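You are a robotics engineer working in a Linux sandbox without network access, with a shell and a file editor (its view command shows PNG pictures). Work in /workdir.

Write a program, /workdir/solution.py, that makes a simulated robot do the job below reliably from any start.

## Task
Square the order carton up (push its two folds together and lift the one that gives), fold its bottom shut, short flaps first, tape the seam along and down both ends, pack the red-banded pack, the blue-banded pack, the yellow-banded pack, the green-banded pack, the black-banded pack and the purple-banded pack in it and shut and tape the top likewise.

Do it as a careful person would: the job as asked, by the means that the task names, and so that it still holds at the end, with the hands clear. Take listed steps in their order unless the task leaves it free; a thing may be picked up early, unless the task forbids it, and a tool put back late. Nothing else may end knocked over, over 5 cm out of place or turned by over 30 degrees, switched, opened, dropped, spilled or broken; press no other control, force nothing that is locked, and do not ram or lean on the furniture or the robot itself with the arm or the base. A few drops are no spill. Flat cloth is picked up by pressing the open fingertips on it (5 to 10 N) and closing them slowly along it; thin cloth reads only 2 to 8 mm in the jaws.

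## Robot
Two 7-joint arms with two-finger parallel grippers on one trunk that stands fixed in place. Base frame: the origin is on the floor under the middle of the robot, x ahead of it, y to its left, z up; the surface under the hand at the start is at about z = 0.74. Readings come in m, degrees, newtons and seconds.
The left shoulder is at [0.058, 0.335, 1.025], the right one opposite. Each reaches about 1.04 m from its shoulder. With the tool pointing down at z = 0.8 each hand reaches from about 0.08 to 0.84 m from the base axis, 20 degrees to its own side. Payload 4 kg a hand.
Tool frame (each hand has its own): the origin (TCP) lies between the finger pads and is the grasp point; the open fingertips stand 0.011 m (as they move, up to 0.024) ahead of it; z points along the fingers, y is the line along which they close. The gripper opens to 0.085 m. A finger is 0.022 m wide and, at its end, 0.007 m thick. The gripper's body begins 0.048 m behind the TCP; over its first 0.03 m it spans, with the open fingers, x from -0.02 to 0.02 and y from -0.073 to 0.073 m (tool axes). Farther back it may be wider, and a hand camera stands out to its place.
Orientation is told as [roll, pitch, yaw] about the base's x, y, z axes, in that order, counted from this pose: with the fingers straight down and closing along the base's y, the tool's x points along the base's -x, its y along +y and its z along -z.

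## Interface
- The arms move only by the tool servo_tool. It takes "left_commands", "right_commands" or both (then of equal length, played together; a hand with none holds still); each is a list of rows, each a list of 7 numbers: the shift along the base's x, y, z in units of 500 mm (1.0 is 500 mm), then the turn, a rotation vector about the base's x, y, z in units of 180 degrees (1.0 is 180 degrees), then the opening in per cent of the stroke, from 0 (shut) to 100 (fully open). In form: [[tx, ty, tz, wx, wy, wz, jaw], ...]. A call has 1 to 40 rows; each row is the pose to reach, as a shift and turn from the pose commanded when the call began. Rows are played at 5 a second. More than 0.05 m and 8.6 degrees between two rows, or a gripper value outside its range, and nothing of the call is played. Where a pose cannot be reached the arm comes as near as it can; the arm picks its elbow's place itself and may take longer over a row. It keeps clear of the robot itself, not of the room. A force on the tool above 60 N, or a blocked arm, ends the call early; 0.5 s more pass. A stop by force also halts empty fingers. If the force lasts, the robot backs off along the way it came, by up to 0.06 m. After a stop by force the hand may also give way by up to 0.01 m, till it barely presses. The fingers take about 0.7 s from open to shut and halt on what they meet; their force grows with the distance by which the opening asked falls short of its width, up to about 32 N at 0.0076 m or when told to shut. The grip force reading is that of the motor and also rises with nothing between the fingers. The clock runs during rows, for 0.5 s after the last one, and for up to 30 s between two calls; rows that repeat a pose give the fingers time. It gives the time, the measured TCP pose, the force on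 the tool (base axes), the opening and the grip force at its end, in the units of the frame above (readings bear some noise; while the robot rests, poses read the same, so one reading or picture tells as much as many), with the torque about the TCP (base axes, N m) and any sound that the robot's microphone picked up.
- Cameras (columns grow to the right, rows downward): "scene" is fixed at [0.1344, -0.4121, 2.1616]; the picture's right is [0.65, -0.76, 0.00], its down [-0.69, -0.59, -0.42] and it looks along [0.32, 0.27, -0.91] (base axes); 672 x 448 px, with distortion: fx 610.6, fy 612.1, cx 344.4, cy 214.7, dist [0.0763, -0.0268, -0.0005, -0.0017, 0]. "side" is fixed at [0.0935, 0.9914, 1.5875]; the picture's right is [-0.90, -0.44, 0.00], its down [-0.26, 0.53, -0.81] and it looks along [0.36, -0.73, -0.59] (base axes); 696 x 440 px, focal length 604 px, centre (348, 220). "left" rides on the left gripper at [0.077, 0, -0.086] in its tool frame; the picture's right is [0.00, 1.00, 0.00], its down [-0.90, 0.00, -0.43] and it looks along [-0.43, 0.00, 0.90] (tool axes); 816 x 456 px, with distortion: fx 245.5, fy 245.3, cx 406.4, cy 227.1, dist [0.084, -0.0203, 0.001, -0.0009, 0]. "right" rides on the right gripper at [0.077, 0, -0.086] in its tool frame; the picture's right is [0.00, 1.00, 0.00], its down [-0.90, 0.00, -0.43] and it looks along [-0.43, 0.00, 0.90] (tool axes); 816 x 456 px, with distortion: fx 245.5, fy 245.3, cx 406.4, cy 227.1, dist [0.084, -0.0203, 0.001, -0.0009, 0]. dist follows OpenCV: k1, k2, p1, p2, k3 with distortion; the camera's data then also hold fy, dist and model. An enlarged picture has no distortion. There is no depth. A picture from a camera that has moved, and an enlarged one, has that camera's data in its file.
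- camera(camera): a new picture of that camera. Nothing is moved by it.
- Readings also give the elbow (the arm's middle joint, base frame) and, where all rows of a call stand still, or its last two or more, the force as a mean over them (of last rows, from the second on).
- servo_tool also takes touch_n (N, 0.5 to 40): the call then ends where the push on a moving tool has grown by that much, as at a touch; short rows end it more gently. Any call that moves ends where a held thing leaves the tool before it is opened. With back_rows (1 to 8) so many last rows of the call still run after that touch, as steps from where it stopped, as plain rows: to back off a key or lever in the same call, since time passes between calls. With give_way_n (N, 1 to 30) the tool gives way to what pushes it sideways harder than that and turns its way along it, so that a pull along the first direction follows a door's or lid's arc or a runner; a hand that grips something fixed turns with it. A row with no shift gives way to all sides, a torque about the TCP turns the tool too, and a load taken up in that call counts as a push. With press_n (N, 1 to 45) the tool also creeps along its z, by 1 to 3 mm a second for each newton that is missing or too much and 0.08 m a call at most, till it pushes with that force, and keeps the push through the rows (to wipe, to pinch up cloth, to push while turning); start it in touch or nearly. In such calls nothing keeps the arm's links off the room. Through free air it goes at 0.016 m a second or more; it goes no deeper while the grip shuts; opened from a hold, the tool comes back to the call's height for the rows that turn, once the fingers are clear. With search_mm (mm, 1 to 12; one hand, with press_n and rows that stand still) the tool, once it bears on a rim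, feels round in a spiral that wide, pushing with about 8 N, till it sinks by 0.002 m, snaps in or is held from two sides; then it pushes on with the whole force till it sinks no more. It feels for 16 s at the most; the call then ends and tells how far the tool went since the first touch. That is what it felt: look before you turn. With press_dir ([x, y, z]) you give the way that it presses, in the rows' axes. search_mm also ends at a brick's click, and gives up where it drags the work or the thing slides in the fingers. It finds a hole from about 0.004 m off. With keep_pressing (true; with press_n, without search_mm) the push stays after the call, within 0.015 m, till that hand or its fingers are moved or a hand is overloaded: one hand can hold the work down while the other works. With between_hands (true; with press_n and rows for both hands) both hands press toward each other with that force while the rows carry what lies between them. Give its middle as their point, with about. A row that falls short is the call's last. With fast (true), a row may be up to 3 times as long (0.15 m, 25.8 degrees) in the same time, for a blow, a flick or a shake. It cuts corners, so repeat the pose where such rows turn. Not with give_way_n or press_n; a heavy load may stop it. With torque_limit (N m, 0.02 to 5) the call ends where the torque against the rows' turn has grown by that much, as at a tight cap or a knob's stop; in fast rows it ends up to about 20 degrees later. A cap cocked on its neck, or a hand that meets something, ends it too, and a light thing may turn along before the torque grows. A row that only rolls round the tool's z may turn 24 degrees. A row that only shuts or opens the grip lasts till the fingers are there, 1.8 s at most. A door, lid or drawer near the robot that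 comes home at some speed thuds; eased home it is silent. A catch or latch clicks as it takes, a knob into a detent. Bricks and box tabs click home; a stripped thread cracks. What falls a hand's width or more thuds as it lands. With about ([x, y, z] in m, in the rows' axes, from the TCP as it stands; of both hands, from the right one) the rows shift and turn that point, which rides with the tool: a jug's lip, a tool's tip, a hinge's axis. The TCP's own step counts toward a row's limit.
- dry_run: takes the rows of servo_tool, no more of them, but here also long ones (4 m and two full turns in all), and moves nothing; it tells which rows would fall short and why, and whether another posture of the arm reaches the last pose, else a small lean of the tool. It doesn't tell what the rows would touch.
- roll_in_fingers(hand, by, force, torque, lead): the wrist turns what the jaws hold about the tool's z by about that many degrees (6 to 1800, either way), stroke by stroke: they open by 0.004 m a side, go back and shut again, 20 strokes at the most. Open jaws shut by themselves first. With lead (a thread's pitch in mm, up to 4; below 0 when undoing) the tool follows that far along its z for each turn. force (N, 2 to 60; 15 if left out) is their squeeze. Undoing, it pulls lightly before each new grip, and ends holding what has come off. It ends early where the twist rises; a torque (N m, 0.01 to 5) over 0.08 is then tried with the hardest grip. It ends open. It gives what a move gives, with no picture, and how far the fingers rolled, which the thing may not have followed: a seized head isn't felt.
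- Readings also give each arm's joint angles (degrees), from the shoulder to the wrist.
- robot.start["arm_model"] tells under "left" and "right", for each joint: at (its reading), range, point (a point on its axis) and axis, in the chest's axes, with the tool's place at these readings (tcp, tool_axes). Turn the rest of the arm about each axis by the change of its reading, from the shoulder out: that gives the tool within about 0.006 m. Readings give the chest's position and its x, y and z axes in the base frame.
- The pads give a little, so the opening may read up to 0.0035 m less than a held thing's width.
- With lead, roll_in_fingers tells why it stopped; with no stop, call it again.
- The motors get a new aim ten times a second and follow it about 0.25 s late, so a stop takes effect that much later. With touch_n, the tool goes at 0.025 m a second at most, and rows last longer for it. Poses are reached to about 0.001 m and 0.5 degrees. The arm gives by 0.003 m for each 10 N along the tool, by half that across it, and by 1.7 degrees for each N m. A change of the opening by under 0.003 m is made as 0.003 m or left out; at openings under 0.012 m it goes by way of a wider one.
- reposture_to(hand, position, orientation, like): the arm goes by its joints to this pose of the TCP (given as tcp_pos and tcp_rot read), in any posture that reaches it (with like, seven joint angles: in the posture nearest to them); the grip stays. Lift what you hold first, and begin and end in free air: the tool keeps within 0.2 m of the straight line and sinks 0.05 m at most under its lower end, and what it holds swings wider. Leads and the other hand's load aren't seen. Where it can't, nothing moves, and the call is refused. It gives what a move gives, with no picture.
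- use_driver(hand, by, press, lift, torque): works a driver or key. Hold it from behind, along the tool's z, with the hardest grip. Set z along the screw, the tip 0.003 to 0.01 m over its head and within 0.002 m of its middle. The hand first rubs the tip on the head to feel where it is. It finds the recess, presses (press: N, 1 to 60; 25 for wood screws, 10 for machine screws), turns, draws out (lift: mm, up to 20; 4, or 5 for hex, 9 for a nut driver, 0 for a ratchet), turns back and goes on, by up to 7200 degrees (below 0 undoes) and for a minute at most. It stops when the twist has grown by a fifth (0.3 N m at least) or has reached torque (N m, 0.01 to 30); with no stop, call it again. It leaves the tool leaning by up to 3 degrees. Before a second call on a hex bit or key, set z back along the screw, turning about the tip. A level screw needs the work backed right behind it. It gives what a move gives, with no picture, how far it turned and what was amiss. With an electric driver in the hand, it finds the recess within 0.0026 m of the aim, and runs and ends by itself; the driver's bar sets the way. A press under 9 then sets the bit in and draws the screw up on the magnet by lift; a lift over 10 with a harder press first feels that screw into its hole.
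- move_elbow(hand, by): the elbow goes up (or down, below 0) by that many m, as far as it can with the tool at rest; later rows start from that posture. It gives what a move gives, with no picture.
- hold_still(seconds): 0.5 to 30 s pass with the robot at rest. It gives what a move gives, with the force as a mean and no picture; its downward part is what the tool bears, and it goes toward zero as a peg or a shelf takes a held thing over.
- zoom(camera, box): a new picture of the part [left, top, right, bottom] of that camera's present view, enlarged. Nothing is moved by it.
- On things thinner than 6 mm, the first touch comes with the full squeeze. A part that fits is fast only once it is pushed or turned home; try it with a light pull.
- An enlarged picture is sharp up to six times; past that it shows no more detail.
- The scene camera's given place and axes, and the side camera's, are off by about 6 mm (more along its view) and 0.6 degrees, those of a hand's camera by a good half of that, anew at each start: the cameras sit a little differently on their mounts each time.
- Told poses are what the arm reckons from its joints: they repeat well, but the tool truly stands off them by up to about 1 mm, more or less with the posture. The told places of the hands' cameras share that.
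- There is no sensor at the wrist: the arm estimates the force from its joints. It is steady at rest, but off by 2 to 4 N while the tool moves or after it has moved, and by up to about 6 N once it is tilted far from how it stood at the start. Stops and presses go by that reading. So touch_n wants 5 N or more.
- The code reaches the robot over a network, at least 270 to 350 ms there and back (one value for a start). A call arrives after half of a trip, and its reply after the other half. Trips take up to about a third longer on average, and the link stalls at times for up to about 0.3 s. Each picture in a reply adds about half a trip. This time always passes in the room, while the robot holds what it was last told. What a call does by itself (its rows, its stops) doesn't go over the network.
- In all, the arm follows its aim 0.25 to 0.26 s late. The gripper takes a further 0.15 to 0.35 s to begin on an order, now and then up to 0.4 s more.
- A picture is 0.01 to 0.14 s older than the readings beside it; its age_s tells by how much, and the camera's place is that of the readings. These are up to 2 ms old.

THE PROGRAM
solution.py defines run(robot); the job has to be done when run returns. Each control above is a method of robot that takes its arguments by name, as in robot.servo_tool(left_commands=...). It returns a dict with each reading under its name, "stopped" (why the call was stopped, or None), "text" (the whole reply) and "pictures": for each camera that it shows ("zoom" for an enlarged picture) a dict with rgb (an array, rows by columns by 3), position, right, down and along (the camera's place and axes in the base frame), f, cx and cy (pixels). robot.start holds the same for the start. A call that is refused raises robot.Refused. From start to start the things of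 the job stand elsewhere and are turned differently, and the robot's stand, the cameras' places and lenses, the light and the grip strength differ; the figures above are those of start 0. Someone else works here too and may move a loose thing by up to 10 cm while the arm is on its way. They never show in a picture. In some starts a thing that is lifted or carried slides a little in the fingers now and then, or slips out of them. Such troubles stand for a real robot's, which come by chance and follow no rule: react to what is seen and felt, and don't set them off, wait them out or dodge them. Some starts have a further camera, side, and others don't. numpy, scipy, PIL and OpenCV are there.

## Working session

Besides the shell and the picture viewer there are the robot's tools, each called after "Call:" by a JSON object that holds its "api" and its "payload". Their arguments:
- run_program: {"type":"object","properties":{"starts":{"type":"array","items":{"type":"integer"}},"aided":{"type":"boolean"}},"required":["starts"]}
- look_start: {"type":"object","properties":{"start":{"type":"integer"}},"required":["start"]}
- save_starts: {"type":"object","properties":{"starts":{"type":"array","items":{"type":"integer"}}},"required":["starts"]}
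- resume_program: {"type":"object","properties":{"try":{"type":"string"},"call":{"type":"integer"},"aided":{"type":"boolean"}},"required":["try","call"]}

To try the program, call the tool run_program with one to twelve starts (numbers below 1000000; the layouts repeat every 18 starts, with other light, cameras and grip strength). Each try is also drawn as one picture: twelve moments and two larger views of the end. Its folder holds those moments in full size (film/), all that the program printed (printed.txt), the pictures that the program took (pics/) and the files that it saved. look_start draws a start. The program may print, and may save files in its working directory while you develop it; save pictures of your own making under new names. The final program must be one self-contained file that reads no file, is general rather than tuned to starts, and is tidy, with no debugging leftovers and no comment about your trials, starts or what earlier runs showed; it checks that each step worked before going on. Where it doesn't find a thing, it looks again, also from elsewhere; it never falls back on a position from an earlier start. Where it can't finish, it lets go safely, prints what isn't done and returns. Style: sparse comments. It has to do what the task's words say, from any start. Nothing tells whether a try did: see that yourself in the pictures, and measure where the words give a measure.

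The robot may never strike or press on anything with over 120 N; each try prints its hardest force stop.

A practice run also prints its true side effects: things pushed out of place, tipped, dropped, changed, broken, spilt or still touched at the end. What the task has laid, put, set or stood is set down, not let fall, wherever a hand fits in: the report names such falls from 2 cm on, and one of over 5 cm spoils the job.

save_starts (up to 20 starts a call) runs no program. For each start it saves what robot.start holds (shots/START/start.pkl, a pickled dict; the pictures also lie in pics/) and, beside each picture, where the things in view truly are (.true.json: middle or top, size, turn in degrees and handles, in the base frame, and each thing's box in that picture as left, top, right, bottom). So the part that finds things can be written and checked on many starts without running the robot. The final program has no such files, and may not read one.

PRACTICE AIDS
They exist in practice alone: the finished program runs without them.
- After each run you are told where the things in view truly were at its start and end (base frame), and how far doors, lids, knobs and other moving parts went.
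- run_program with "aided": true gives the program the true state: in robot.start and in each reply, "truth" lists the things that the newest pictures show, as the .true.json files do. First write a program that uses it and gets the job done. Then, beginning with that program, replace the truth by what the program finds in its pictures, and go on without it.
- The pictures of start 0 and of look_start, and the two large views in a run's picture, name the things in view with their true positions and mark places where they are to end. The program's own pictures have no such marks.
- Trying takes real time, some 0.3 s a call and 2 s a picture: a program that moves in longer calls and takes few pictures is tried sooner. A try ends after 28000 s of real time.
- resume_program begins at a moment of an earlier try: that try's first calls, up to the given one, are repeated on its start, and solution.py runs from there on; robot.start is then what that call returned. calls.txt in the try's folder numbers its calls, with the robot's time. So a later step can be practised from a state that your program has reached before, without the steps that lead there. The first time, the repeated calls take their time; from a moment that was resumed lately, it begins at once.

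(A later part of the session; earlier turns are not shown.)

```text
truly, at the start (base frame, m): order carton middle [0.583, 0.17, 0.742], turned -92.0 degrees; red-banded pack middle [0.407, 0.426, 0.765], turned 0.0 degrees; order carton inside top [0.521, 0.172, 0.833], turned -92.0 degrees; blue-banded pack middle [0.492, 0.426, 0.765], turned 0.0 degrees; yellow-banded pack middle [0.577, 0.426, 0.765], turned 0.0 degrees; green-banded pack middle [0.662, 0.426, 0.765], turned 0.0 degrees; black-banded pack middle [0.465, -0.36, 0.765], turned 90.0 degrees; purple-banded pack middle [0.675, -0.36, 0.765], turned 90.0 degrees; order carton back bottom flap middle [0.464, -0.006, 0.752], turned to 0.0 degrees (shut 90.0, open 0.0); order carton back wall middle [0.578, -0.009, 0.752], turned to 178.0 degrees (shut 90.0, open 0.0); red tape gun middle [0.544, -0.224, 0.769], turned 0.0 degrees; white hose plug middle [0.505, 0.712, 0.748], turned -180.0 degrees; green hose plug middle [0.425, 0.717, 0.748], turned -180.0 degrees; order carton back top flap middle [0.692, -0.013, 0.752], turned to 0.0 degrees (shut 90.0, open 0.0); order carton front bottom flap middle [0.469, 0.174, 0.742], turned to 0.0 degrees (shut 90.0, open 0.0); order carton left bottom flap middle [0.474, 0.194, 0.749], turned to 0.0 degrees (shut 90.0, open 0.0)
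truly, at the end (base frame, m): order carton middle [0.537, -0.052, 0.81], turned 148.0 degrees; red-banded pack middle [0.631, 0.074, 0.772], turned -123.0 degrees; order carton inside top [0.586, 0.025, 0.748], turned 148.0 degrees; blue-banded pack middle [0.561, -0.036, 0.772], turned 58.0 degrees; yellow-banded pack middle [0.599, 0.016, 0.772], turned 58.0 degrees; green-banded pack middle [0.514, 0.074, 0.814], turned -41.0 degrees; black-banded pack middle [0.655, -0.02, 0.816], turned 149.0 degrees; red tape gun middle [0.543, -0.224, 0.769], turned 1.0 degrees; order carton right top flap middle [0.529, 0.063, 0.874], turned to 89.9 degrees (shut 90.0, open 0.0); order carton front top flap middle [0.561, -0.013, 0.878], turned to 90.2 degrees (shut 90.0, open 0.0); order carton right wall middle [0.49, 0.087, 0.81], turned to 88.4 degrees (shut 90.0, open 0.0); order carton back top flap middle [0.607, 0.067, 0.878], turned to 90.2 degrees (shut 90.0, open 0.0); order carton left top flap middle [0.639, -0.009, 0.874], turned to 89.9 degrees (shut 90.0, open 0.0); order carton back wall middle [0.631, 0.106, 0.81], turned to 91.6 degrees (shut 90.0, open 0.0); order carton left wall middle [0.679, -0.033, 0.81], turned to 88.4 degrees (shut 90.0, open 0.0); order carton front bottom flap middle [0.561, -0.013, 0.742], turned to 90.0 degrees (shut 90.0, open 0.0)
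truly, parts that move: order carton back bottom flap turns from 90 (shut) to 0 (open) degrees: 0 at the start, 0 to 90.3 on the way, 90 at the end; order carton back wall turns from 90 (shut) to 0 (open) degrees: 178 at the start, 45 to 178 on the way, 91.6 at the end; order carton back top flap turns from 90 (shut) to 0 (open) degrees: 0 at the start, 0 to 90.3 on the way, 90.2 at the end; order carton front bottom flap turns from 90 (shut) to 0 (open) degrees: 0 at the start, 0 to 90.4 on the way, 90 at the end; order carton left bottom flap turns from 90 (shut) to 0 (open) degrees: 0 at the start, -0.3 to 99.3 on the way, 89.7 at the end; order carton left wall turns from 90 (shut) to 0 (open) degrees: 2 at the start, 2 to 135 on the way, 88.4 at the end; order carton left top flap turns from 90 (shut) to 0 (open) degrees: 0 at the start, 0 to 102.7 on the way, 89.9 at the end; order carton front top flap turns from 90 (shut) to 0 (open) degrees: 0 at the start, -0.1 to 90.4 on the way, 90.2 at the end
18@405 troubles 1

start 158: the program ran to its end; ended at 866 s after 290 calls; force stops 0; side effects: none; picture: runs/066_start158/film.png
truly, at the start (base frame, m): order carton middle [0.42, 0.114, 0.742], turned -79.0 degrees; red-banded pack middle [0.334, 0.357, 0.765], turned 1.0 degrees; order carton inside top [0.359, 0.101, 0.833], turned -79.0 degrees; blue-banded pack middle [0.441, 0.353, 0.765], turned -2.0 degrees; yellow-banded pack middle [0.527, 0.376, 0.765], turned 0.0 degrees; green-banded pack middle [0.654, 0.318, 0.765], turned 9.0 degrees; black-banded pack middle [0.432, -0.427, 0.765], turned 95.0 degrees; purple-banded pack middle [0.632, -0.423, 0.765], turned 103.0 degrees; order carton back bottom flap middle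 [0.343, -0.085, 0.752], turned to 0.0 degrees (shut 90.0, open 0.0); order carton back wall middle [0.455, -0.063, 0.752], turned to 178.0 degrees (shut 90.0, open 0.0); order carton left top flap middle [0.524, 0.155, 0.749], turned to 0.0 degrees (shut 90.0, open 0.0); order carton front bottom flap middle [0.308, 0.091, 0.742], turned to 0.0 degrees (shut 90.0, open 0.0); order carton left bottom flap middle [0.308, 0.112, 0.749], turned to 0.0 degrees (shut 90.0, open 0.0); order carton left wall middle [0.416, 0.133, 0.749], turned to 2.0 degrees (shut 90.0, open 0.0); order carton back top flap middle [0.567, -0.04, 0.752], turned to 0.0 degrees (shut 90.0, open 0.0); order carton front top flap middle [0.531, 0.136, 0.742], turned to 0.0 degrees (shut 90.0, open 0.0)
truly, at the end (base frame, m): order carton middle [0.542, -0.02, 0.81], turned 175.0 degrees; red-banded pack middle [0.334, 0.357, 0.765], turned 1.0 degrees; order carton inside top [0.55, 0.071, 0.748], turned 175.0 degrees; blue-banded pack middle [0.441, 0.353, 0.765], turned -2.0 degrees; yellow-banded pack middle [0.527, 0.376, 0.765], turned 0.0 degrees; green-banded pack middle [0.654, 0.318, 0.765], turned 9.0 degrees; black-banded pack middle [0.432, -0.427, 0.765], turned 95.0 degrees; purple-banded pack middle [0.632, -0.423, 0.765], turned 103.0 degrees; order carton right top flap middle [0.438, 0.08, 0.92], turned to 0.0 degrees (shut 90.0, open 0.0); order carton back top flap middle [0.557, 0.162, 0.924], turned to 1.4 degrees (shut 90.0, open 0.0); order carton front top flap middle [0.542, -0.02, 0.924], turned to 0.4 degrees (shut 90.0, open 0.0); order carton right wall middle [0.438, 0.081, 0.81], turned to 89.8 degrees (shut 90.0, open 0.0); order carton back wall middle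 [0.557, 0.163, 0.81], turned to 90.2 degrees (shut 90.0, open 0.0); order carton left top flap middle [0.661, 0.062, 0.92], turned to 0.1 degrees (shut 90.0, open 0.0); order carton right bottom flap middle [0.484, 0.077, 0.745], turned to 89.8 degrees (shut 90.0, open 0.0); order carton back bottom flap middle [0.553, 0.117, 0.742], turned to 90.1 degrees (shut 90.0, open 0.0)
truly, parts that move: order carton back bottom flap turns from 90 (shut) to 0 (open) degrees: 0 at the start, 0 to 90.3 on the way, 90.1 at the end; order carton back wall turns from 90 (shut) to 0 (open) degrees: 178 at the start, 45 to 178 on the way, 90.2 at the end; order carton left top flap turns from 90 (shut) to 0 (open) degrees: 0 at the start, 0 to 0.1 on the way, 0.1 at the end; order carton front bottom flap turns from 90 (shut) to 0 (open) degrees: 0 at the start, 0 to 90.5 on the way, 90.1 at the end; order carton left bottom flap turns from 90 (shut) to 0 (open) degrees: 0 at the start, -0.1 to 99 on the way, 89.8 at the end; order carton left wall turns from 90 (shut) to 0 (open) degrees: 2 at the start, 2 to 135 on the way, 89.8 at the end; order carton back top flap turns from 90 (shut) to 0 (open) degrees: 0 at the start, 0 to 2.2 on the way, 1.4 at the end; order carton front top flap turns from 90 (shut) to 0 (open) degrees: 0 at the start, 0 to 1.2 on the way, 0.4 at the end
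GAVE UP line it up
8@242 troubles 7

start 161: the program ran to its end; ended at 1181 s after 376 calls; force stops 0; side effects: none; picture: runs/066_start161/film.png
truly, at the start (base frame, m): order carton middle [0.626, 0.047, 0.742], turned -100.0 degrees; red-banded pack middle [0.502, 0.359, 0.765], turned -5.0 degrees; order carton inside top [0.565, 0.058, 0.833], turned -100.0 degrees; blue-banded pack middle [0.592, 0.326, 0.765], turned 0.0 degrees; yellow-banded pack middle [0.68, 0.301, 0.765], turned -1.0 degrees; green-banded pack middle [0.802, 0.348, 0.765], turned 5.0 degrees; black-banded pack middle [0.566, -0.477, 0.765], turned 105.0 degrees; purple-banded pack middle [0.76, -0.479, 0.765], turned 102.0 degrees; order carton left bottom flap middle [0.522, 0.086, 0.749], turned to 0.0 degrees (shut 90.0, open 0.0); order carton back bottom flap middle [0.482, -0.11, 0.752], turned to 0.0 degrees (shut 90.0, open 0.0); order carton front bottom flap middle [0.514, 0.067, 0.742], turned to 0.0 degrees (shut 90.0, open 0.0); order carton back wall middle [0.594, -0.13, 0.752], turned to 178.0 degrees (shut 90.0, open 0.0); order carton left wall middle [0.63, 0.066, 0.749], turned to 2.0 degrees (shut 90.0, open 0.0); green hose plug middle [0.525, 0.617, 0.748], turned -180.0 degrees; order carton back top flap middle [0.706, -0.151, 0.752], turned to 0.0 degrees (shut 90.0, open 0.0); red tape gun middle [0.655, -0.33, 0.769], turned 7.0 degrees
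truly, at the end (base frame, m): order carton middle [0.537, -0.049, 0.81], turned 147.0 degrees; red-banded pack middle [0.63, 0.078, 0.772], turned -123.0 degrees; order carton inside top [0.587, 0.028, 0.748], turned 147.0 degrees; blue-banded pack middle [0.561, -0.032, 0.772], turned 58.0 degrees; yellow-banded pack middle [0.596, 0.021, 0.772], turned 58.0 degrees; green-banded pack middle [0.512, 0.075, 0.816], turned -36.0 degrees; black-banded pack middle [0.655, -0.016, 0.815], turned 149.0 degrees; purple-banded pack middle [0.584, 0.027, 0.821], turned 147.0 degrees; order carton right top flap middle [0.529, 0.067, 0.874], turned to 89.9 degrees (shut 90.0, open 0.0); order carton right wall middle [0.49, 0.091, 0.81], turned to 87.9 degrees (shut 90.0, open 0.0); order carton back top flap middle [0.606, 0.07, 0.878], turned to 90.2 degrees (shut 90.0, open 0.0); red tape gun middle [0.657, -0.329, 0.769], turned 7.0 degrees; order carton back wall middle [0.631, 0.109, 0.81], turned to 92.1 degrees (shut 90.0, open 0.0); order carton front top flap middle [0.562, -0.011, 0.878], turned to 90.2 degrees (shut 90.0, open 0.0); green hose plug middle [0.525, 0.617, 0.748], turned -180.0 degrees; order carton left top flap middle [0.639, -0.007, 0.874], turned to 89.9 degrees (shut 90.0, open 0.0)
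truly, parts that move: order carton left bottom flap turns from 90 (shut) to 0 (open) degrees: 0 at the start, -0.1 to 99.9 on the way, 89.7 at the end; order carton back bottom flap turns from 90 (shut) to 0 (open) degrees: 0 at the start, 0 to 90.3 on the way, 90 at the end; order carton front bottom flap turns from 90 (shut) to 0 (open) degrees: 0 at the start, 0 to 90.4 on the way, 90 at the end; order carton back wall turns from 90 (shut) to 0 (open) degrees: 178 at the start, 45 to 178 on the way, 92.1 at the end; order carton left wall turns from 90 (shut) to 0 (open) degrees: 2 at the start, 2 to 135 on the way, 87.9 at the end; order carton back top flap turns from 90 (shut) to 0 (open) degrees: 0 at the start, 0 to 90.3 on the way, 90.2 at the end; order carton left top flap turns from 90 (shut) to 0 (open) degrees: 0 at the start, 0 to 101.4 on the way, 89.9 at the end; order carton front top flap turns from 90 (shut) to 0 (open) degrees: 0 at the start, -0.3 to 90.4 on the way, 90.2 at the end
18@371 troubles 0
```

```bash
cd /workdir && ls runs | tail -14 && grep -n -i "trouble\|leant" runs/066_*/log.txt | cut -c1-200
```

```text
065_start124
065_start125
066_start142
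066_start144
066_start145
066_start148
066_start149
066_start150
066_start151
066_start152
066_start154
066_start157
066_start158
066_start161
runs/066_start142/log.txt:88:TROUBLE the right arm finds no clear way at quarter_turn:959: path 32 | {'wall': (-102, 23), 'mast': (-27, 24)} of 24 then -102 | {'wall': (-46, 58), 'mast': (-73, 72), 'B
runs/066_start145/log.txt:164:TROUBLE the pack has shifted in the fingers pack:1575 stow:1528 require:36
runs/066_start150/log.txt:97:TROUBLE a pose is out of reach line_up:1318 slide_by_flap:978 reach:1710 reach:429
runs/066_start150/log.txt:104:TROUBLE a pose is out of reach line_up:1314 find_carton:1241 park:464 reach:1710
runs/066_start150/log.txt:111:TROUBLE a pose is out of reach line_up:1314 find_carton:1241 park:464 reach:1710
runs/066_start150/log.txt:118:TROUBLE a pose is out of reach line_up:1314 find_carton:1241 park:464 reach:1710
runs/066_start150/log.txt:125:TROUBLE a pose is out of reach line_up:1314 find_carton:1241 park:464 reach:1710
runs/066_start152/log.txt:141:TROUBLE the green pack is not in the carton pack:1576 require:36
runs/066_start157/log.txt:59:TROUBLE the right hand lost its load tape:1463 take_gun:1405 move:266 check_loads:306
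runs/066_start158/log.txt:33:TROUBLE the carton does not stand as it should stand_up:1299 turn:1293 find_carton:1246
runs/066_start158/log.txt:60:TROUBLE a pose is out of reach line_up:1318 slide_by_flap:982 move:263 play:297
runs/066_start158/log.txt:125:TROUBLE a pose is out of reach line_up:1318 slide_by_flap:978 reach:1710 reach:429
runs/066_start158/log.txt:132:TROUBLE a pose is out of reach line_up:1314 find_carton:1241 park:464 reach:1710
runs/066_start158/log.txt:139:TROUBLE a pose is out of reach line_up:1314 find_carton:1241 park:464 reach:1710
runs/066_start158/log.txt:146:TROUBLE a pose is out of reach line_up:1314 find_carton:1241 park:464 reach:1710
runs/066_start158/log.txt:153:TROUBLE a pose is out of reach line_up:1314 find_carton:1241 park:464 reach:1710
```

```bash
cd /workdir && cat dev/job.py
```

```text
def viewpoint(eye, target, camera):
    """Waypoint from which the camera has the target in the part of its picture that the fingers leave free."""
    R = pointing(target - eye, camera) @ rot(Y, 10)
    return eye - R @ EYE, R, 100


class Job:
    def __init__(self, robot):
        self.bot = Bot(robot)
        self.faults = Trouble, robot.Refused
        self.gain = {h: white_gain(robot.start["pictures"][h]) for h in SIDE}
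        self.fix = {h: np.zeros(6) for h in SIDE}
        self.spot = self.leaflet = self.carton = self.carton_view = self.gun_home = self.gun_stand = None
        self.seen, self.sides = {}, [1, -1, 0] * 2
        self.retrying = self.gun_handled = False

    def view(self, hand):
        view = View(self.bot.robot.camera(camera=hand)["pictures"][hand], self.fix[hand], self.gain[hand])
        return view if self.bot.load[hand] else view.without_fingers(self.bot.width(hand) / 0.00085)

    def look(self, hand, target, distance=0.26, cameras=(X,)):
        back = unit((self.bot.arm[hand].points[1] - target) * V(1, 1, 0))
        options = [[viewpoint(target + far * unit(Z + slope * back), target, camera)]
                   for far in (distance, distance + 0.2) for slope in (0, 0.25, 0.5, 0.9) for camera in cameras]
        self.bot.reach(hand, self.bot.easiest(hand, options))
        return self.view(hand)

    def expect(self, carton):
        self.carton, self.bot.things = carton, [thing for thing in (self.leaflet, carton) if thing]
        return carton

    def survey(self):
        """Finds the table's edges, how the hands' cameras sit, and the things on the table."""
        bot = self.bot
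        views = [(h, self.view(h)) for h in SIDE]
        bot.wall = table_side(views[1][1]) + 0.035
        for h, side in SIDE.items():
            for eye, target, camera in ((V(0.52, 0.38, 1.14), V(0.6, 0.2, TABLE), Y), (V(0.62, 0.28, 1.18), V(0.7, 0.3, TABLE), X),
                                        (V(0.52, 0.14, 1.1), V(0.56, 0.18, TABLE), X - 0.5 * Y)):
                bot.reach(h, viewpoint(*(V(1, side, 1) * v for v in (eye, target, camera))))
                views.append((h, self.view(h)))
            bot.park(h)
        self.fix = mount_errors(views)
        front, side = table_front([v for _, v in views]), table_side(views[1][1])
        bot.wall, table = side + 0.028, V(front + 0.22, side + 0.62, TABLE)
        for name in LOOSE:
            spread = 0.16 if name == "flat carton" else (0.35, 0.65)
            self.seen[name] = agreed([locate_loose(name, v, table, spread) for _, v in views])
        self.gun_home = self.seen["tape gun"]
        self.leaflet = Leaflet(*best_of(locate(v, leaflet_outline, table + 0.22 * X, (0.1, 0.2), range(-24, 25, 4))
                                        for _, v in views))
        self.expect(None)
        x = np.clip(0.585, front + 0.12, self.leaflet.place[0] - 0.19)
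        self.spot = V(x, np.interp(x, (0.54, 0.585), (0.08, 0.03)), TABLE)

    def hand_for(self, place):
        """The hand on that side; the other one makes way."""
        hand = "left" if place[1] > self.spot[1] else "right"
        self.bot.park(OTHER[hand])
        return hand

    def search(self, name):
        """Looks all over the table for a thing."""
        fits = [self.seen[name]._replace(score=0)]
        targets = [V(x, y, TABLE) for x in (0.45, 0.72) for y in (-0.42, -0.2, 0.25, 0.48)]
        for target in sorted(targets, key=lambda p: norm(p - fits[0].place)):
            with suppress(*self.faults):
                fits.append(locate_loose(name, self.look(self.hand_for(target), target, 0.42), target, 0.3))
            if fits[-1].score > 0.55:
                break
        self.seen[name] = best_of(fits)

    def find(self, name):
        """A close look at a thing where it was last seen, and else wherever it lies."""
        for _ in range(3):
            last = self.seen[name]
            axis = rot(Z, last.yaw) @ X
            target = last.place + (0.07 * axis if name == "tape gun" else 0)
            view = self.look(self.hand_for(last.place), target, 0.4 if name == "flat carton" else 0.25, (axis, X))
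            fit = locate_loose(name, view, last.place, 0.2)
            if fit.score < 0.45:
                self.search(name)
                require(self.seen[name].score > 0.35, "the %s is not in sight" % name)
                continue
            self.seen[name] = fit
            if norm(fit.place - last.place) < 0.05:
                return fit
        raise Trouble("the %s cannot be made out" % name)

    def confirm(self, name, hand):
        last = self.seen[name]
        fit = locate(self.view(hand), LOOSE[name][0], last.place, 0.01, [last.yaw])
        require(fit.score > 0.28 and same_pose(fit, last), "the %s has moved" % name)

    def find_carton(self, hand="right", shapes=()):
        """Looks at the carton, which has its known shape or one of these."""
        for h, distance in ((hand, 0.26), (hand, 0.33), (OTHER[hand], 0.3)):
            self.bot.park(OTHER[h])
            self.carton_view = self.look(h, self.carton.at(h=self.carton.reach), distance)
            fit, c = max(((c.locate(self.carton_view), c) for c in shapes or [self.carton]), key=lambda pair: pair[0].score)
            if fit.score > 0.45:
                return self.expect(c.moved(fit.place, fit.yaw))
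        raise Trouble("the carton does not stand as it should")

    def square(self):
        if not self.carton:
            self.open_up()
        self.find_carton()

    def open_up(self):
        bot, gun = self.bot, self.seen["tape gun"]
        tube = Carton(self.spot - 0.02 * Y, 0, TABLE + 2 * HALF_WIDE + SKIN, 0, HALF_TUBE - SKIN)
        flat = self.seen["flat carton"]
        if flat.score < 0.45 or self.retrying:
            flat = self.find("flat carton")
        for _ in range(4):
            ways = squaring(flat, tube, gun)
            for h in SIDE:
                bot.reach(h, sum(ways[h], []))
            fits = [locate_loose("flat carton", self.view(h), flat.place, 0.12) for h in SIDE]
            before, flat = flat, Fit(*(np.mean(v, 0) for v in zip(*fits))) if same_pose(*fits) else best_of(fits)
            self.seen["flat carton"] = flat
            require(flat.score > 0.45, "the flat carton is not under the hands")
            if same_pose(flat, before, 0.02):
                break
        ways, squeezes = squaring(flat, tube, gun), []
        for stage, speed in enumerate((0.1, 0.1, 0.04, 0.025)):
            bot.move(speed, hold=2, **{h: ways[h][stage] for h in SIDE})
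            squeezes.append(bot.squeeze(Y))
            show(bot, 'sq')
        require(squeezes[-1] - squeezes[1] > 6, "the fingers do not hold the folds")
        bot.move(0.06, hold=2, **{h: ways[h][4] for h in SIDE})
        over, back, off, away = ways["right"][5:]
        bot.move(0.05, hold=35, right=over)
        press = bot.force("right")[2]
        bot.move(0.05, hold=3, right=back)
        bot.move(0.015, hold=3, right=off)
        bot.move(0.15, hold=2, right=away)
        show(bot, 'press %.1f' % (press - bot.force("right")[2]), [])
        require(press - bot.force("right")[2] > 4, "the carton has not opened")
        self.expect(tube)

    def turn(self, goal, rising, half, grip, camera, slants, offset=0.0):
        """A quarter turn of the carton; rising and camera are given along its t, n and z."""
        c = self.find_carton()
        axes = V(c.t, c.n, Z)
        quarter_turn(self.bot, c.moved(c.at(offset), c.yaw), goal, rising @ axes, half, grip, camera @ axes, slants)
        self.expect(goal)
        try:
            self.find_carton("left" if goal.reach else "right")
        except Trouble:
            self.carton = c
            raise

    def stand_up(self):
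        self.turn(Carton(self.spot, 10, BOTTOM_UP), -Y, (HALF_TUBE, HALF_LONG + SKIN, HALF_WIDE + SKIN),
                  (0.03, 0.03), Z, dict.fromkeys(SIDE, (38, -30)), 0.005)

    def tip_on_end(self):
        self.turn(Carton(self.spot, 85, TABLE + 2 * HALF_LONG + SKIN, 0), X, (HALF_LONG + SKIN, HALF_WIDE + SKIN, HALF_TALL),
                  (0.04, 0.06), -X, {"left": (-38, -38), "right": (35, -35)})

    def stand_upright(self):
        self.turn(Carton(self.spot, 85, UPRIGHT), X, (HALF_TALL, HALF_WIDE + SKIN, HALF_LONG + SKIN),
                  (-0.005, 0.055), -X, {"left": (-35, -38), "right": (-15, -38)})

    def line_up(self):
        """Brings the open carton to where both arms reach it well."""
        yaw = 48 if self.carton.top[2] > UPRIGHT else np.interp(self.spot[0], (0.54, 0.585), (64, 57))
        for _ in range(3):
            c = self.find_carton("left")
            goal = c.moved(self.spot, yaw)
            if same_pose(c, goal, 0.02, 6):
                return
            slide_by_flap(self.bot, c, goal)
            self.expect(goal)
        raise Trouble("the carton does not stay in place")

    def fold(self):
        """Creases the short flaps, holds them down and creases the long ones over them."""
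        bot = self.bot
        if self.retrying and not self.find_carton("left", [self.carton.folded(k) for k in (0, 2, 3, 4)]).creased:
            self.line_up()
        c = self.carton
        if c.creased == 4:
            return
        left, right = folding(c)
        bot.reach("left", sum(left, []))
        bot.reach("right", right[0] + right[1], right[2] + right[3])
        require(self.retrying or c.rim(self.view("left"))[0] > 0.18, "the carton has moved")
        bot.move(0.08, left=left[0], right=right[0])
        show(bot, 'short')
        bot.move(0.12, left=left[1], right=right[1])
        bot.move(0.12, left=left[2][:2])
        bot.move(0.04, left=left[2][2:])
        show(bot, 'straddle')
        bot.reach("right", right[2] + right[3])
        bot.move(0.08, right=right[2])
        show(bot, 'near')
        bot.move(left=left[3])
        bot.move(0.08, left=left[4])
        show(bot, 'far')
        bot.move(0.1, left=left[5], right=right[3])
        self.find_carton("right", [c.folded()])

    def hold_shut(self):
        """The left hand presses both long flaps down."""
        bot, c = self.bot, self.carton
        bot.elbow_out["left"] = ELBOW_OUT
        try:
            bot.reach("left", [astride(c, 0.1), astride(c, -0.012), astride(c, 0.03), beside(c, 0.03), beside(c, -0.012)])
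        finally:
            bot.elbow_out["left"] = ELBOW_IN
        for _ in range(3):
            bot.move(left=astride(c, 0.1))
            require(not bot.move(0.025, touch=30, left=astride(c, 0.015)), "the flaps do not go down")
            bot.move(0.08, hold=2, left=astride(c, -0.012))
            show(bot, 'astride')
            fit = locate(self.view("left"), lid_outline, c.at(h=SKIN), 0.05, c.yaw + np.arange(-12, 13, 4))
            require(fit.score > 0.55, "the flaps do not lie shut")
            before, c = c, self.expect(c.moved(fit.place, fit.yaw))
            if same_pose(c, before, 0.011):
                return
            self.let_up(0.1)
        raise Trouble("the carton slides away")

    def let_up(self, by):
        p, R, _ = self.bot.aim["left"]
        self.bot.move(0.12, left=[(p + 0.008 * Z, R, 100), (p + by * Z, R, 100)])

    def find_gun(self):
        """The gun belongs where it first lay, or where someone has moved it since; it is taken from its stand."""
        last, gun = self.seen["tape gun"], self.find("tape gun")
        if not (self.gun_handled or same_pose(gun, last, 0.04, 20)):
            self.gun_home = gun
        self.gun_stand = self.gun_stand or gun._replace(place=V(max(gun.place[0], 0.505), *gun.place[1:]))
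        self.gun_handled = False
        return gun

    def drag_gun(self, goal):
        bot, gun = self.bot, self.seen["tape gun"]
        way = (gun, 60, 0.12), (gun, 60, 0), (goal, 0, 0.002), (goal, 60, 0.12)
        path = bot.easiest("right", [[gun_grasp(*w, slant, camera) for w in way] for slant in (10, -10) for camera in (X, -X)])
        bot.reach("right", path)
        self.confirm("tape gun", "right")
        bot.pick("right", path[1], HANDLE_WIDTHS, [])
        self.gun_handled = True
        bot.move(0.06, 20, right=path[2])
        bot.grip("right", 60)
        bot.move(right=path[3])
        self.seen["tape gun"] = goal
        return self.find_gun()

    def take_gun(self, gun):
        bot, stand = self.bot, self.gun_stand
        bot.reach("right", [gun_grasp(gun, 60, 0.12), gun_grasp(gun, 60)] + gun_lift(gun))
        self.confirm("tape gun", "right")
        place, axes = gun_in_hand()
        bot.pick("right", gun_grasp(gun, 60), HANDLE_WIDTHS, [(*(place + axes @ middle), radius) for middle, radius in GUN_BALLS])
        bot.way_back["right"] = gun_lift(stand)[::-1] + [gun_grasp(stand, 0), gun_grasp(stand, 60, 0.12)]
        self.gun_handled, self.seen["tape gun"] = True, stand
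        bot.move(0.12, right=gun_lift(gun))

    def run_tape(self):
        bot, c = self.bot, self.carton
        sight, onto, first, second, off = tape_strokes(c, gun_in_hand())
        bot.reach("right", sight + onto + first, first[-1:] + second + off)
        bot.move(0.08, hold=3, right=sight)
        free = bot.force("right")[2]
        roller = locate_roller(self.view("left"), bot.pose("right"))
        require(roller.score > 0.35 and abs(roller.yaw) < 12, "the tape gun has shifted in the fingers")
        slide = roller.place[0] - 0.002
        sight, onto, first, second, off = tape_strokes(c, gun_in_hand(slide, roller.yaw))
        bot.move(0.1, right=onto[:2])
        bot.move(0.02, hold=2, right=onto[2])
        show(bot, 'stick')
        bot.move(0.05, 25, hold=3, right=first[:-1])
        show(bot, 'top %.1f' % (bot.force("right")[2] - free))
        lack = np.clip((TAPE_PRESS - bot.force("right")[2] + free) / 1700, -0.003, 0.005)
        sight, onto, first, second, off = tape_strokes(c, gun_in_hand(slide - lack, roller.yaw))
        bot.move(0.05, 25, hold=2, right=first[-2:])
        show(bot, 'mid %.1f' % (bot.force("right")[2] - free))
        bot.ease("right", second + off)
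        self.let_up(0.04)
        bot.move(0.12, left=beside(c, 0.03))
        bot.move(0.05, left=beside(c, -0.012))
        bot.move(0.045, 25, hold=1, right=second[:-2])
        show(bot, 'second')
        bot.move(0.03, hold=1, right=second[-2])
        bot.move(0.04, hold=1, right=second[-1])
        show(bot, 'far')
        bot.move(0.08, right=off)
        show(bot, 'off')
        bot.shift(0.1, left=0.08 * Z)

    def tape_holds(self):
        bot, c, views = self.bot, self.carton, []
        for h, side in SIDE.items():
            edge = c.at(side * HALF_LONG)
            options = [[viewpoint(edge + far * unit(side * c.t + up * Z - aside * c.n), edge, camera)] for far in (0.22, 0.3)
                       for aside in (0.3, 1) for up in (1.2, 2) for camera in (-side * c.t, side * c.t, c.n)]
            bot.reach(h, bot.easiest(h, options))
            views.append(self.view(h))
        return taped(c, views)

    def tape(self):
        if self.retrying:
            self.expect(self.find_carton("right", [self.carton.folded(), self.carton.shut()]).folded())
            if self.tape_holds():
                self.expect(self.carton.shut())
                return self.return_gun()
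        bot, gun = self.bot, self.find_gun()
        taking = [gun_grasp(gun, 60, 0.12), gun_grasp(gun, 60)]
        if gun.place[0] < 0.495 or min(bot.clearance(taking), bot.comfort("right", taking + gun_lift(gun))) < 3:
            gun = self.drag_gun(self.gun_stand)
        self.hold_shut()
        c = self.carton
        try:
            self.expect(c.shut())
            self.take_gun(gun)
            self.run_tape()
            bot.lay_back("right")
            self.gun_handled = False
            require(self.tape_holds(), "the tape does not cover the seam and both ends")
        except self.faults:
            self.expect(c)
            raise

    def fetch(self, hand, name):
        """Moves a pack that cannot be taken from above to a free place nearby."""
        bot, fit = self.bot, self.seen[name]
        axis = rot(Z, fit.yaw) @ X
        places = grid(V(self.spot[0] + 0.04, 0.33 * SIDE[hand], fit.place[2]), X, Y, (0.06, 0.1), 0.02).reshape(-1, 3)
        body = places[:, None] + V(-0.07, 0, 0.07)[:, None] * axis
        others = np.array([f.place + x * rot(Z, f.yaw)[:, 0] for k, f in self.seen.items() if k not in (name, "flat carton")
                           for x in ((-0.04, 0.05, 0.13, 0.22) if k == "tape gun" else (-0.07, 0, 0.07))])
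        gaps = np.minimum(norm(body[:, :, None] - others).min(2), self.carton.distance(body)).min(1)
        goal = places[np.argmax(np.minimum(gaps, 0.1) - 0.05 * norm(places - fit.place))]
        options = []
        for lean in (10, 20, 30, 38):
            for toward in (-X, unit((fit.place - self.carton.top) * V(1, 1, 0))):
                for camera in (axis, -axis):
                    R = leaning(toward, lean, camera)
                    grip = -0.02 * axis - (0.004 + 0.022 * abs(R[2, 1])) * R[:, 2]
                    options.append([(fit.place + grip - 0.08 * R[:, 2], R, 82), (fit.place + grip, R, 82),
                                    (fit.place + grip - 0.07 * R[:, 2], R, 0), (goal + grip + 0.06 * Z, R, 0),
                                    (goal + grip, R, 0), (goal + grip - 0.08 * R[:, 2], R, 82)])
        path = bot.easiest(hand, options)
        bot.reach(hand, path)
        self.confirm(name, hand)
        bot.pick(hand, path[1], PACK_WIDTHS, PACK_BALLS)
        bot.way_back[hand] = path[3:]
        bot.move(0.12, **{hand: path[2:4]})
        self.seen[name] = fit._replace(place=goal)
        bot.lay_back(hand)

    def bring_pack(self, slot, side):
        """Carries a pack over the carton; returns the hand, which way round it is to lie and how it looked when taken."""
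        bot, c, name = self.bot, self.carton, PACKS[slot] + " pack"
        for _ in range(3):
            fit = self.find(name)
            hand, axis = self.hand_for(fit.place), rot(Z, fit.yaw) @ X
            grasp = [pack_grasp(fit.place, axis, jaw, up=up) for jaw, up in ((82, 0.08), (82, 0), (0, 0.07), (0, 0.27))]
            grasp[-1] = bot.arm[hand].drawn_in(grasp[-1])
            if bot.clearance(grasp[:3]) > -15 and bot.comfort(hand, grasp) > 10:
                break
            self.fetch(hand, name)
        ways = {sign: sum(stowing(c, slot, side, sign), []) for sign in (1, -1)}
        sign = max(ways, key=lambda s: bot.comfort(hand, grasp, ways[s]))
        bot.reach(hand, grasp, ways[sign])
        self.confirm(name, hand)
        bot.pick(hand, grasp[1], PACK_WIDTHS, PACK_BALLS)
        bot.way_back[hand] = [grasp[3], grasp[2], pack_grasp(fit.place, axis, 0), grasp[0]]
        taken = self.view(hand).within(*bot.pose(hand))
        bot.move(0.15, **{hand: grasp[2:]})
        bot.reach(hand, ways[sign])
        return hand, sign, taken

    def stow(self, slot, side):
        bot, c = self.bot, self.carton
        hand, sign, taken = self.bring_pack(slot, side)
        view = self.view(hand)
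        slide = slide_of(taken, view.within(*bot.pose(hand)))
        show(bot, 'slide %s %.2f' % (slide.place, slide.score), [])
        require(slide.score > 0.2 and norm(slide.place) < 0.015, "the pack has shifted in the fingers")
        require(c.rim(view)[1] > 0.35 / (1 + self.retrying), "the carton has moved")
        lower, release, roll, out = stowing(c, slot, side, sign, slide.place)
        bot.move(0.08, **{hand: lower[:3]})
        for aside in np.outer([0] if side else [0, 0.018, -0.018], layer_of(c, slot)[2]):
            bot.move(0.08, **{hand: shifted(lower[3], aside)})
            bot.move(0.025, touch=20, **{hand: shifted(lower[4], aside)})
            show(bot, 'down', [hand])
            if bot.pose(hand)[0][2] < lower[4][0][2] + 0.015:
                break
            bot.move(0.08, **{hand: shifted(lower[3], aside)})
        else:
            raise Trouble("the pack finds no room")
        bot.load[hand] = []
        bot.grip(hand, release[0][2])
        bot.move(0.06, **{hand: [shifted(release[1], aside)] + roll[:1]})
        if roll:
            bot.move(0.04, **{hand: roll[1:]})
        bot.move(0.12, **{hand: out})
        return hand

    def roll_aside(self, slot, fit):
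        """Rolls a pack that has come to rest in the way of the next to the wall."""
        bot, c = self.bot, self.carton
        (middle, along, across), axis = layer_of(c, slot), rot(Z, fit.yaw) @ X
        lying = (fit.place - middle - axis * ((fit.place - middle) @ along) / (axis @ along)) @ across
        if slot % 3 == 0:
            self.sides[slot:slot + 2] = (1, -1) if lying > -0.02 else (-1, 1)
        side = self.sides[slot]
        if side * lying < 0.052 or abs(axis @ across) > 0.3:
            ways = [stowing(c, slot, side, sign, lying=min(side * lying, 0.045)) for sign in (1, -1)]
            path = max((lower[:3] + roll + out for lower, _, roll, out in ways), key=partial(bot.comfort, "left"))
            bot.park("right")
            bot.reach("left", path)
            bot.move(0.08, left=path[:4])
            bot.move(0.025, touch=20, left=path[4:-1])
            show(bot, 'rolled %.3f' % lying, ['left'])
            bot.move(0.08, left=path[-1])

    def pack(self, slot):
        if self.retrying:
            self.find_carton()
        if not (self.retrying and locate_packed(self.carton, self.carton_view, slot)):
            for earlier in range(slot - slot % 3, slot):
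                fit = locate_packed(self.carton, self.carton_view, earlier)
                if fit:
                    self.roll_aside(earlier, fit)
            self.find_carton(self.stow(slot, self.sides[slot]))
            require(locate_packed(self.carton, self.carton_view, slot), "the %s pack is not in the carton" % PACKS[slot])
        del self.seen[PACKS[slot] + " pack"]

    def return_gun(self):
        if self.gun_stand and not same_pose(self.find_gun(), self.gun_home, 0.025, 12):
            require(same_pose(self.drag_gun(self.gun_home), self.gun_home, 0.03, 15), "the tape gun is not in its place")
        for h in SIDE:
            self.bot.park(h)

    def withdraw(self):
        """Raises the hands, lays back what they hold and parks them."""
        bot, c = self.bot, self.carton
        height = c.top[2] + c.reach + 0.05 if c else TABLE + 0.2
        hands = sorted(SIDE, key=lambda h: not bot.load[h])
        for h in hands:
            with suppress(*self.faults):
                bot.rise(h, height + max([ball[2] for ball in bot.load[h]], default=0) * 1.5)
        for h in hands:
            for _ in range(2):
                with suppress(*self.faults):
                    if bot.load[h]:
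                        bot.lay_back(h)
            with suppress(*self.faults):
                if not bot.load[h]:
                    bot.park(h)

    def attempt(self, step):
        for self.retrying in range(5):
            try:
                step()
                return True
            except self.faults as trouble:
                print(trouble)
                show(self.bot, trouble)
                self.withdraw()
            if any(self.bot.load.values()):
                break
        return False

    def steps(self):
        return [("look over the table", self.survey), ("square the carton", self.square), ("stand it bottom up", self.stand_up),
                ("line it up", self.line_up), ("fold the bottom", self.fold), ("tape the bottom", self.tape),
                ("tip it on its end", self.tip_on_end), ("stand it upright", self.stand_upright), ("line it up", self.line_up),
                *(("pack the %s-banded pack" % colour, partial(self.pack, slot)) for slot, colour in enumerate(PACKS)),
                ("line it up", self.line_up), ("fold the top", self.fold), ("tape the top", self.tape),
                ("put the tape gun back", self.return_gun)]


def run(robot):
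    job = Job(robot)
    steps = job.steps()
    while steps and job.attempt(steps[0][1]):
        steps.pop(0)
    if len(steps) > 1 and job.attempt(job.return_gun):
        steps.pop()
    print("Not done: " + "; ".join(name for name, _ in steps) if steps else "Done.")
```

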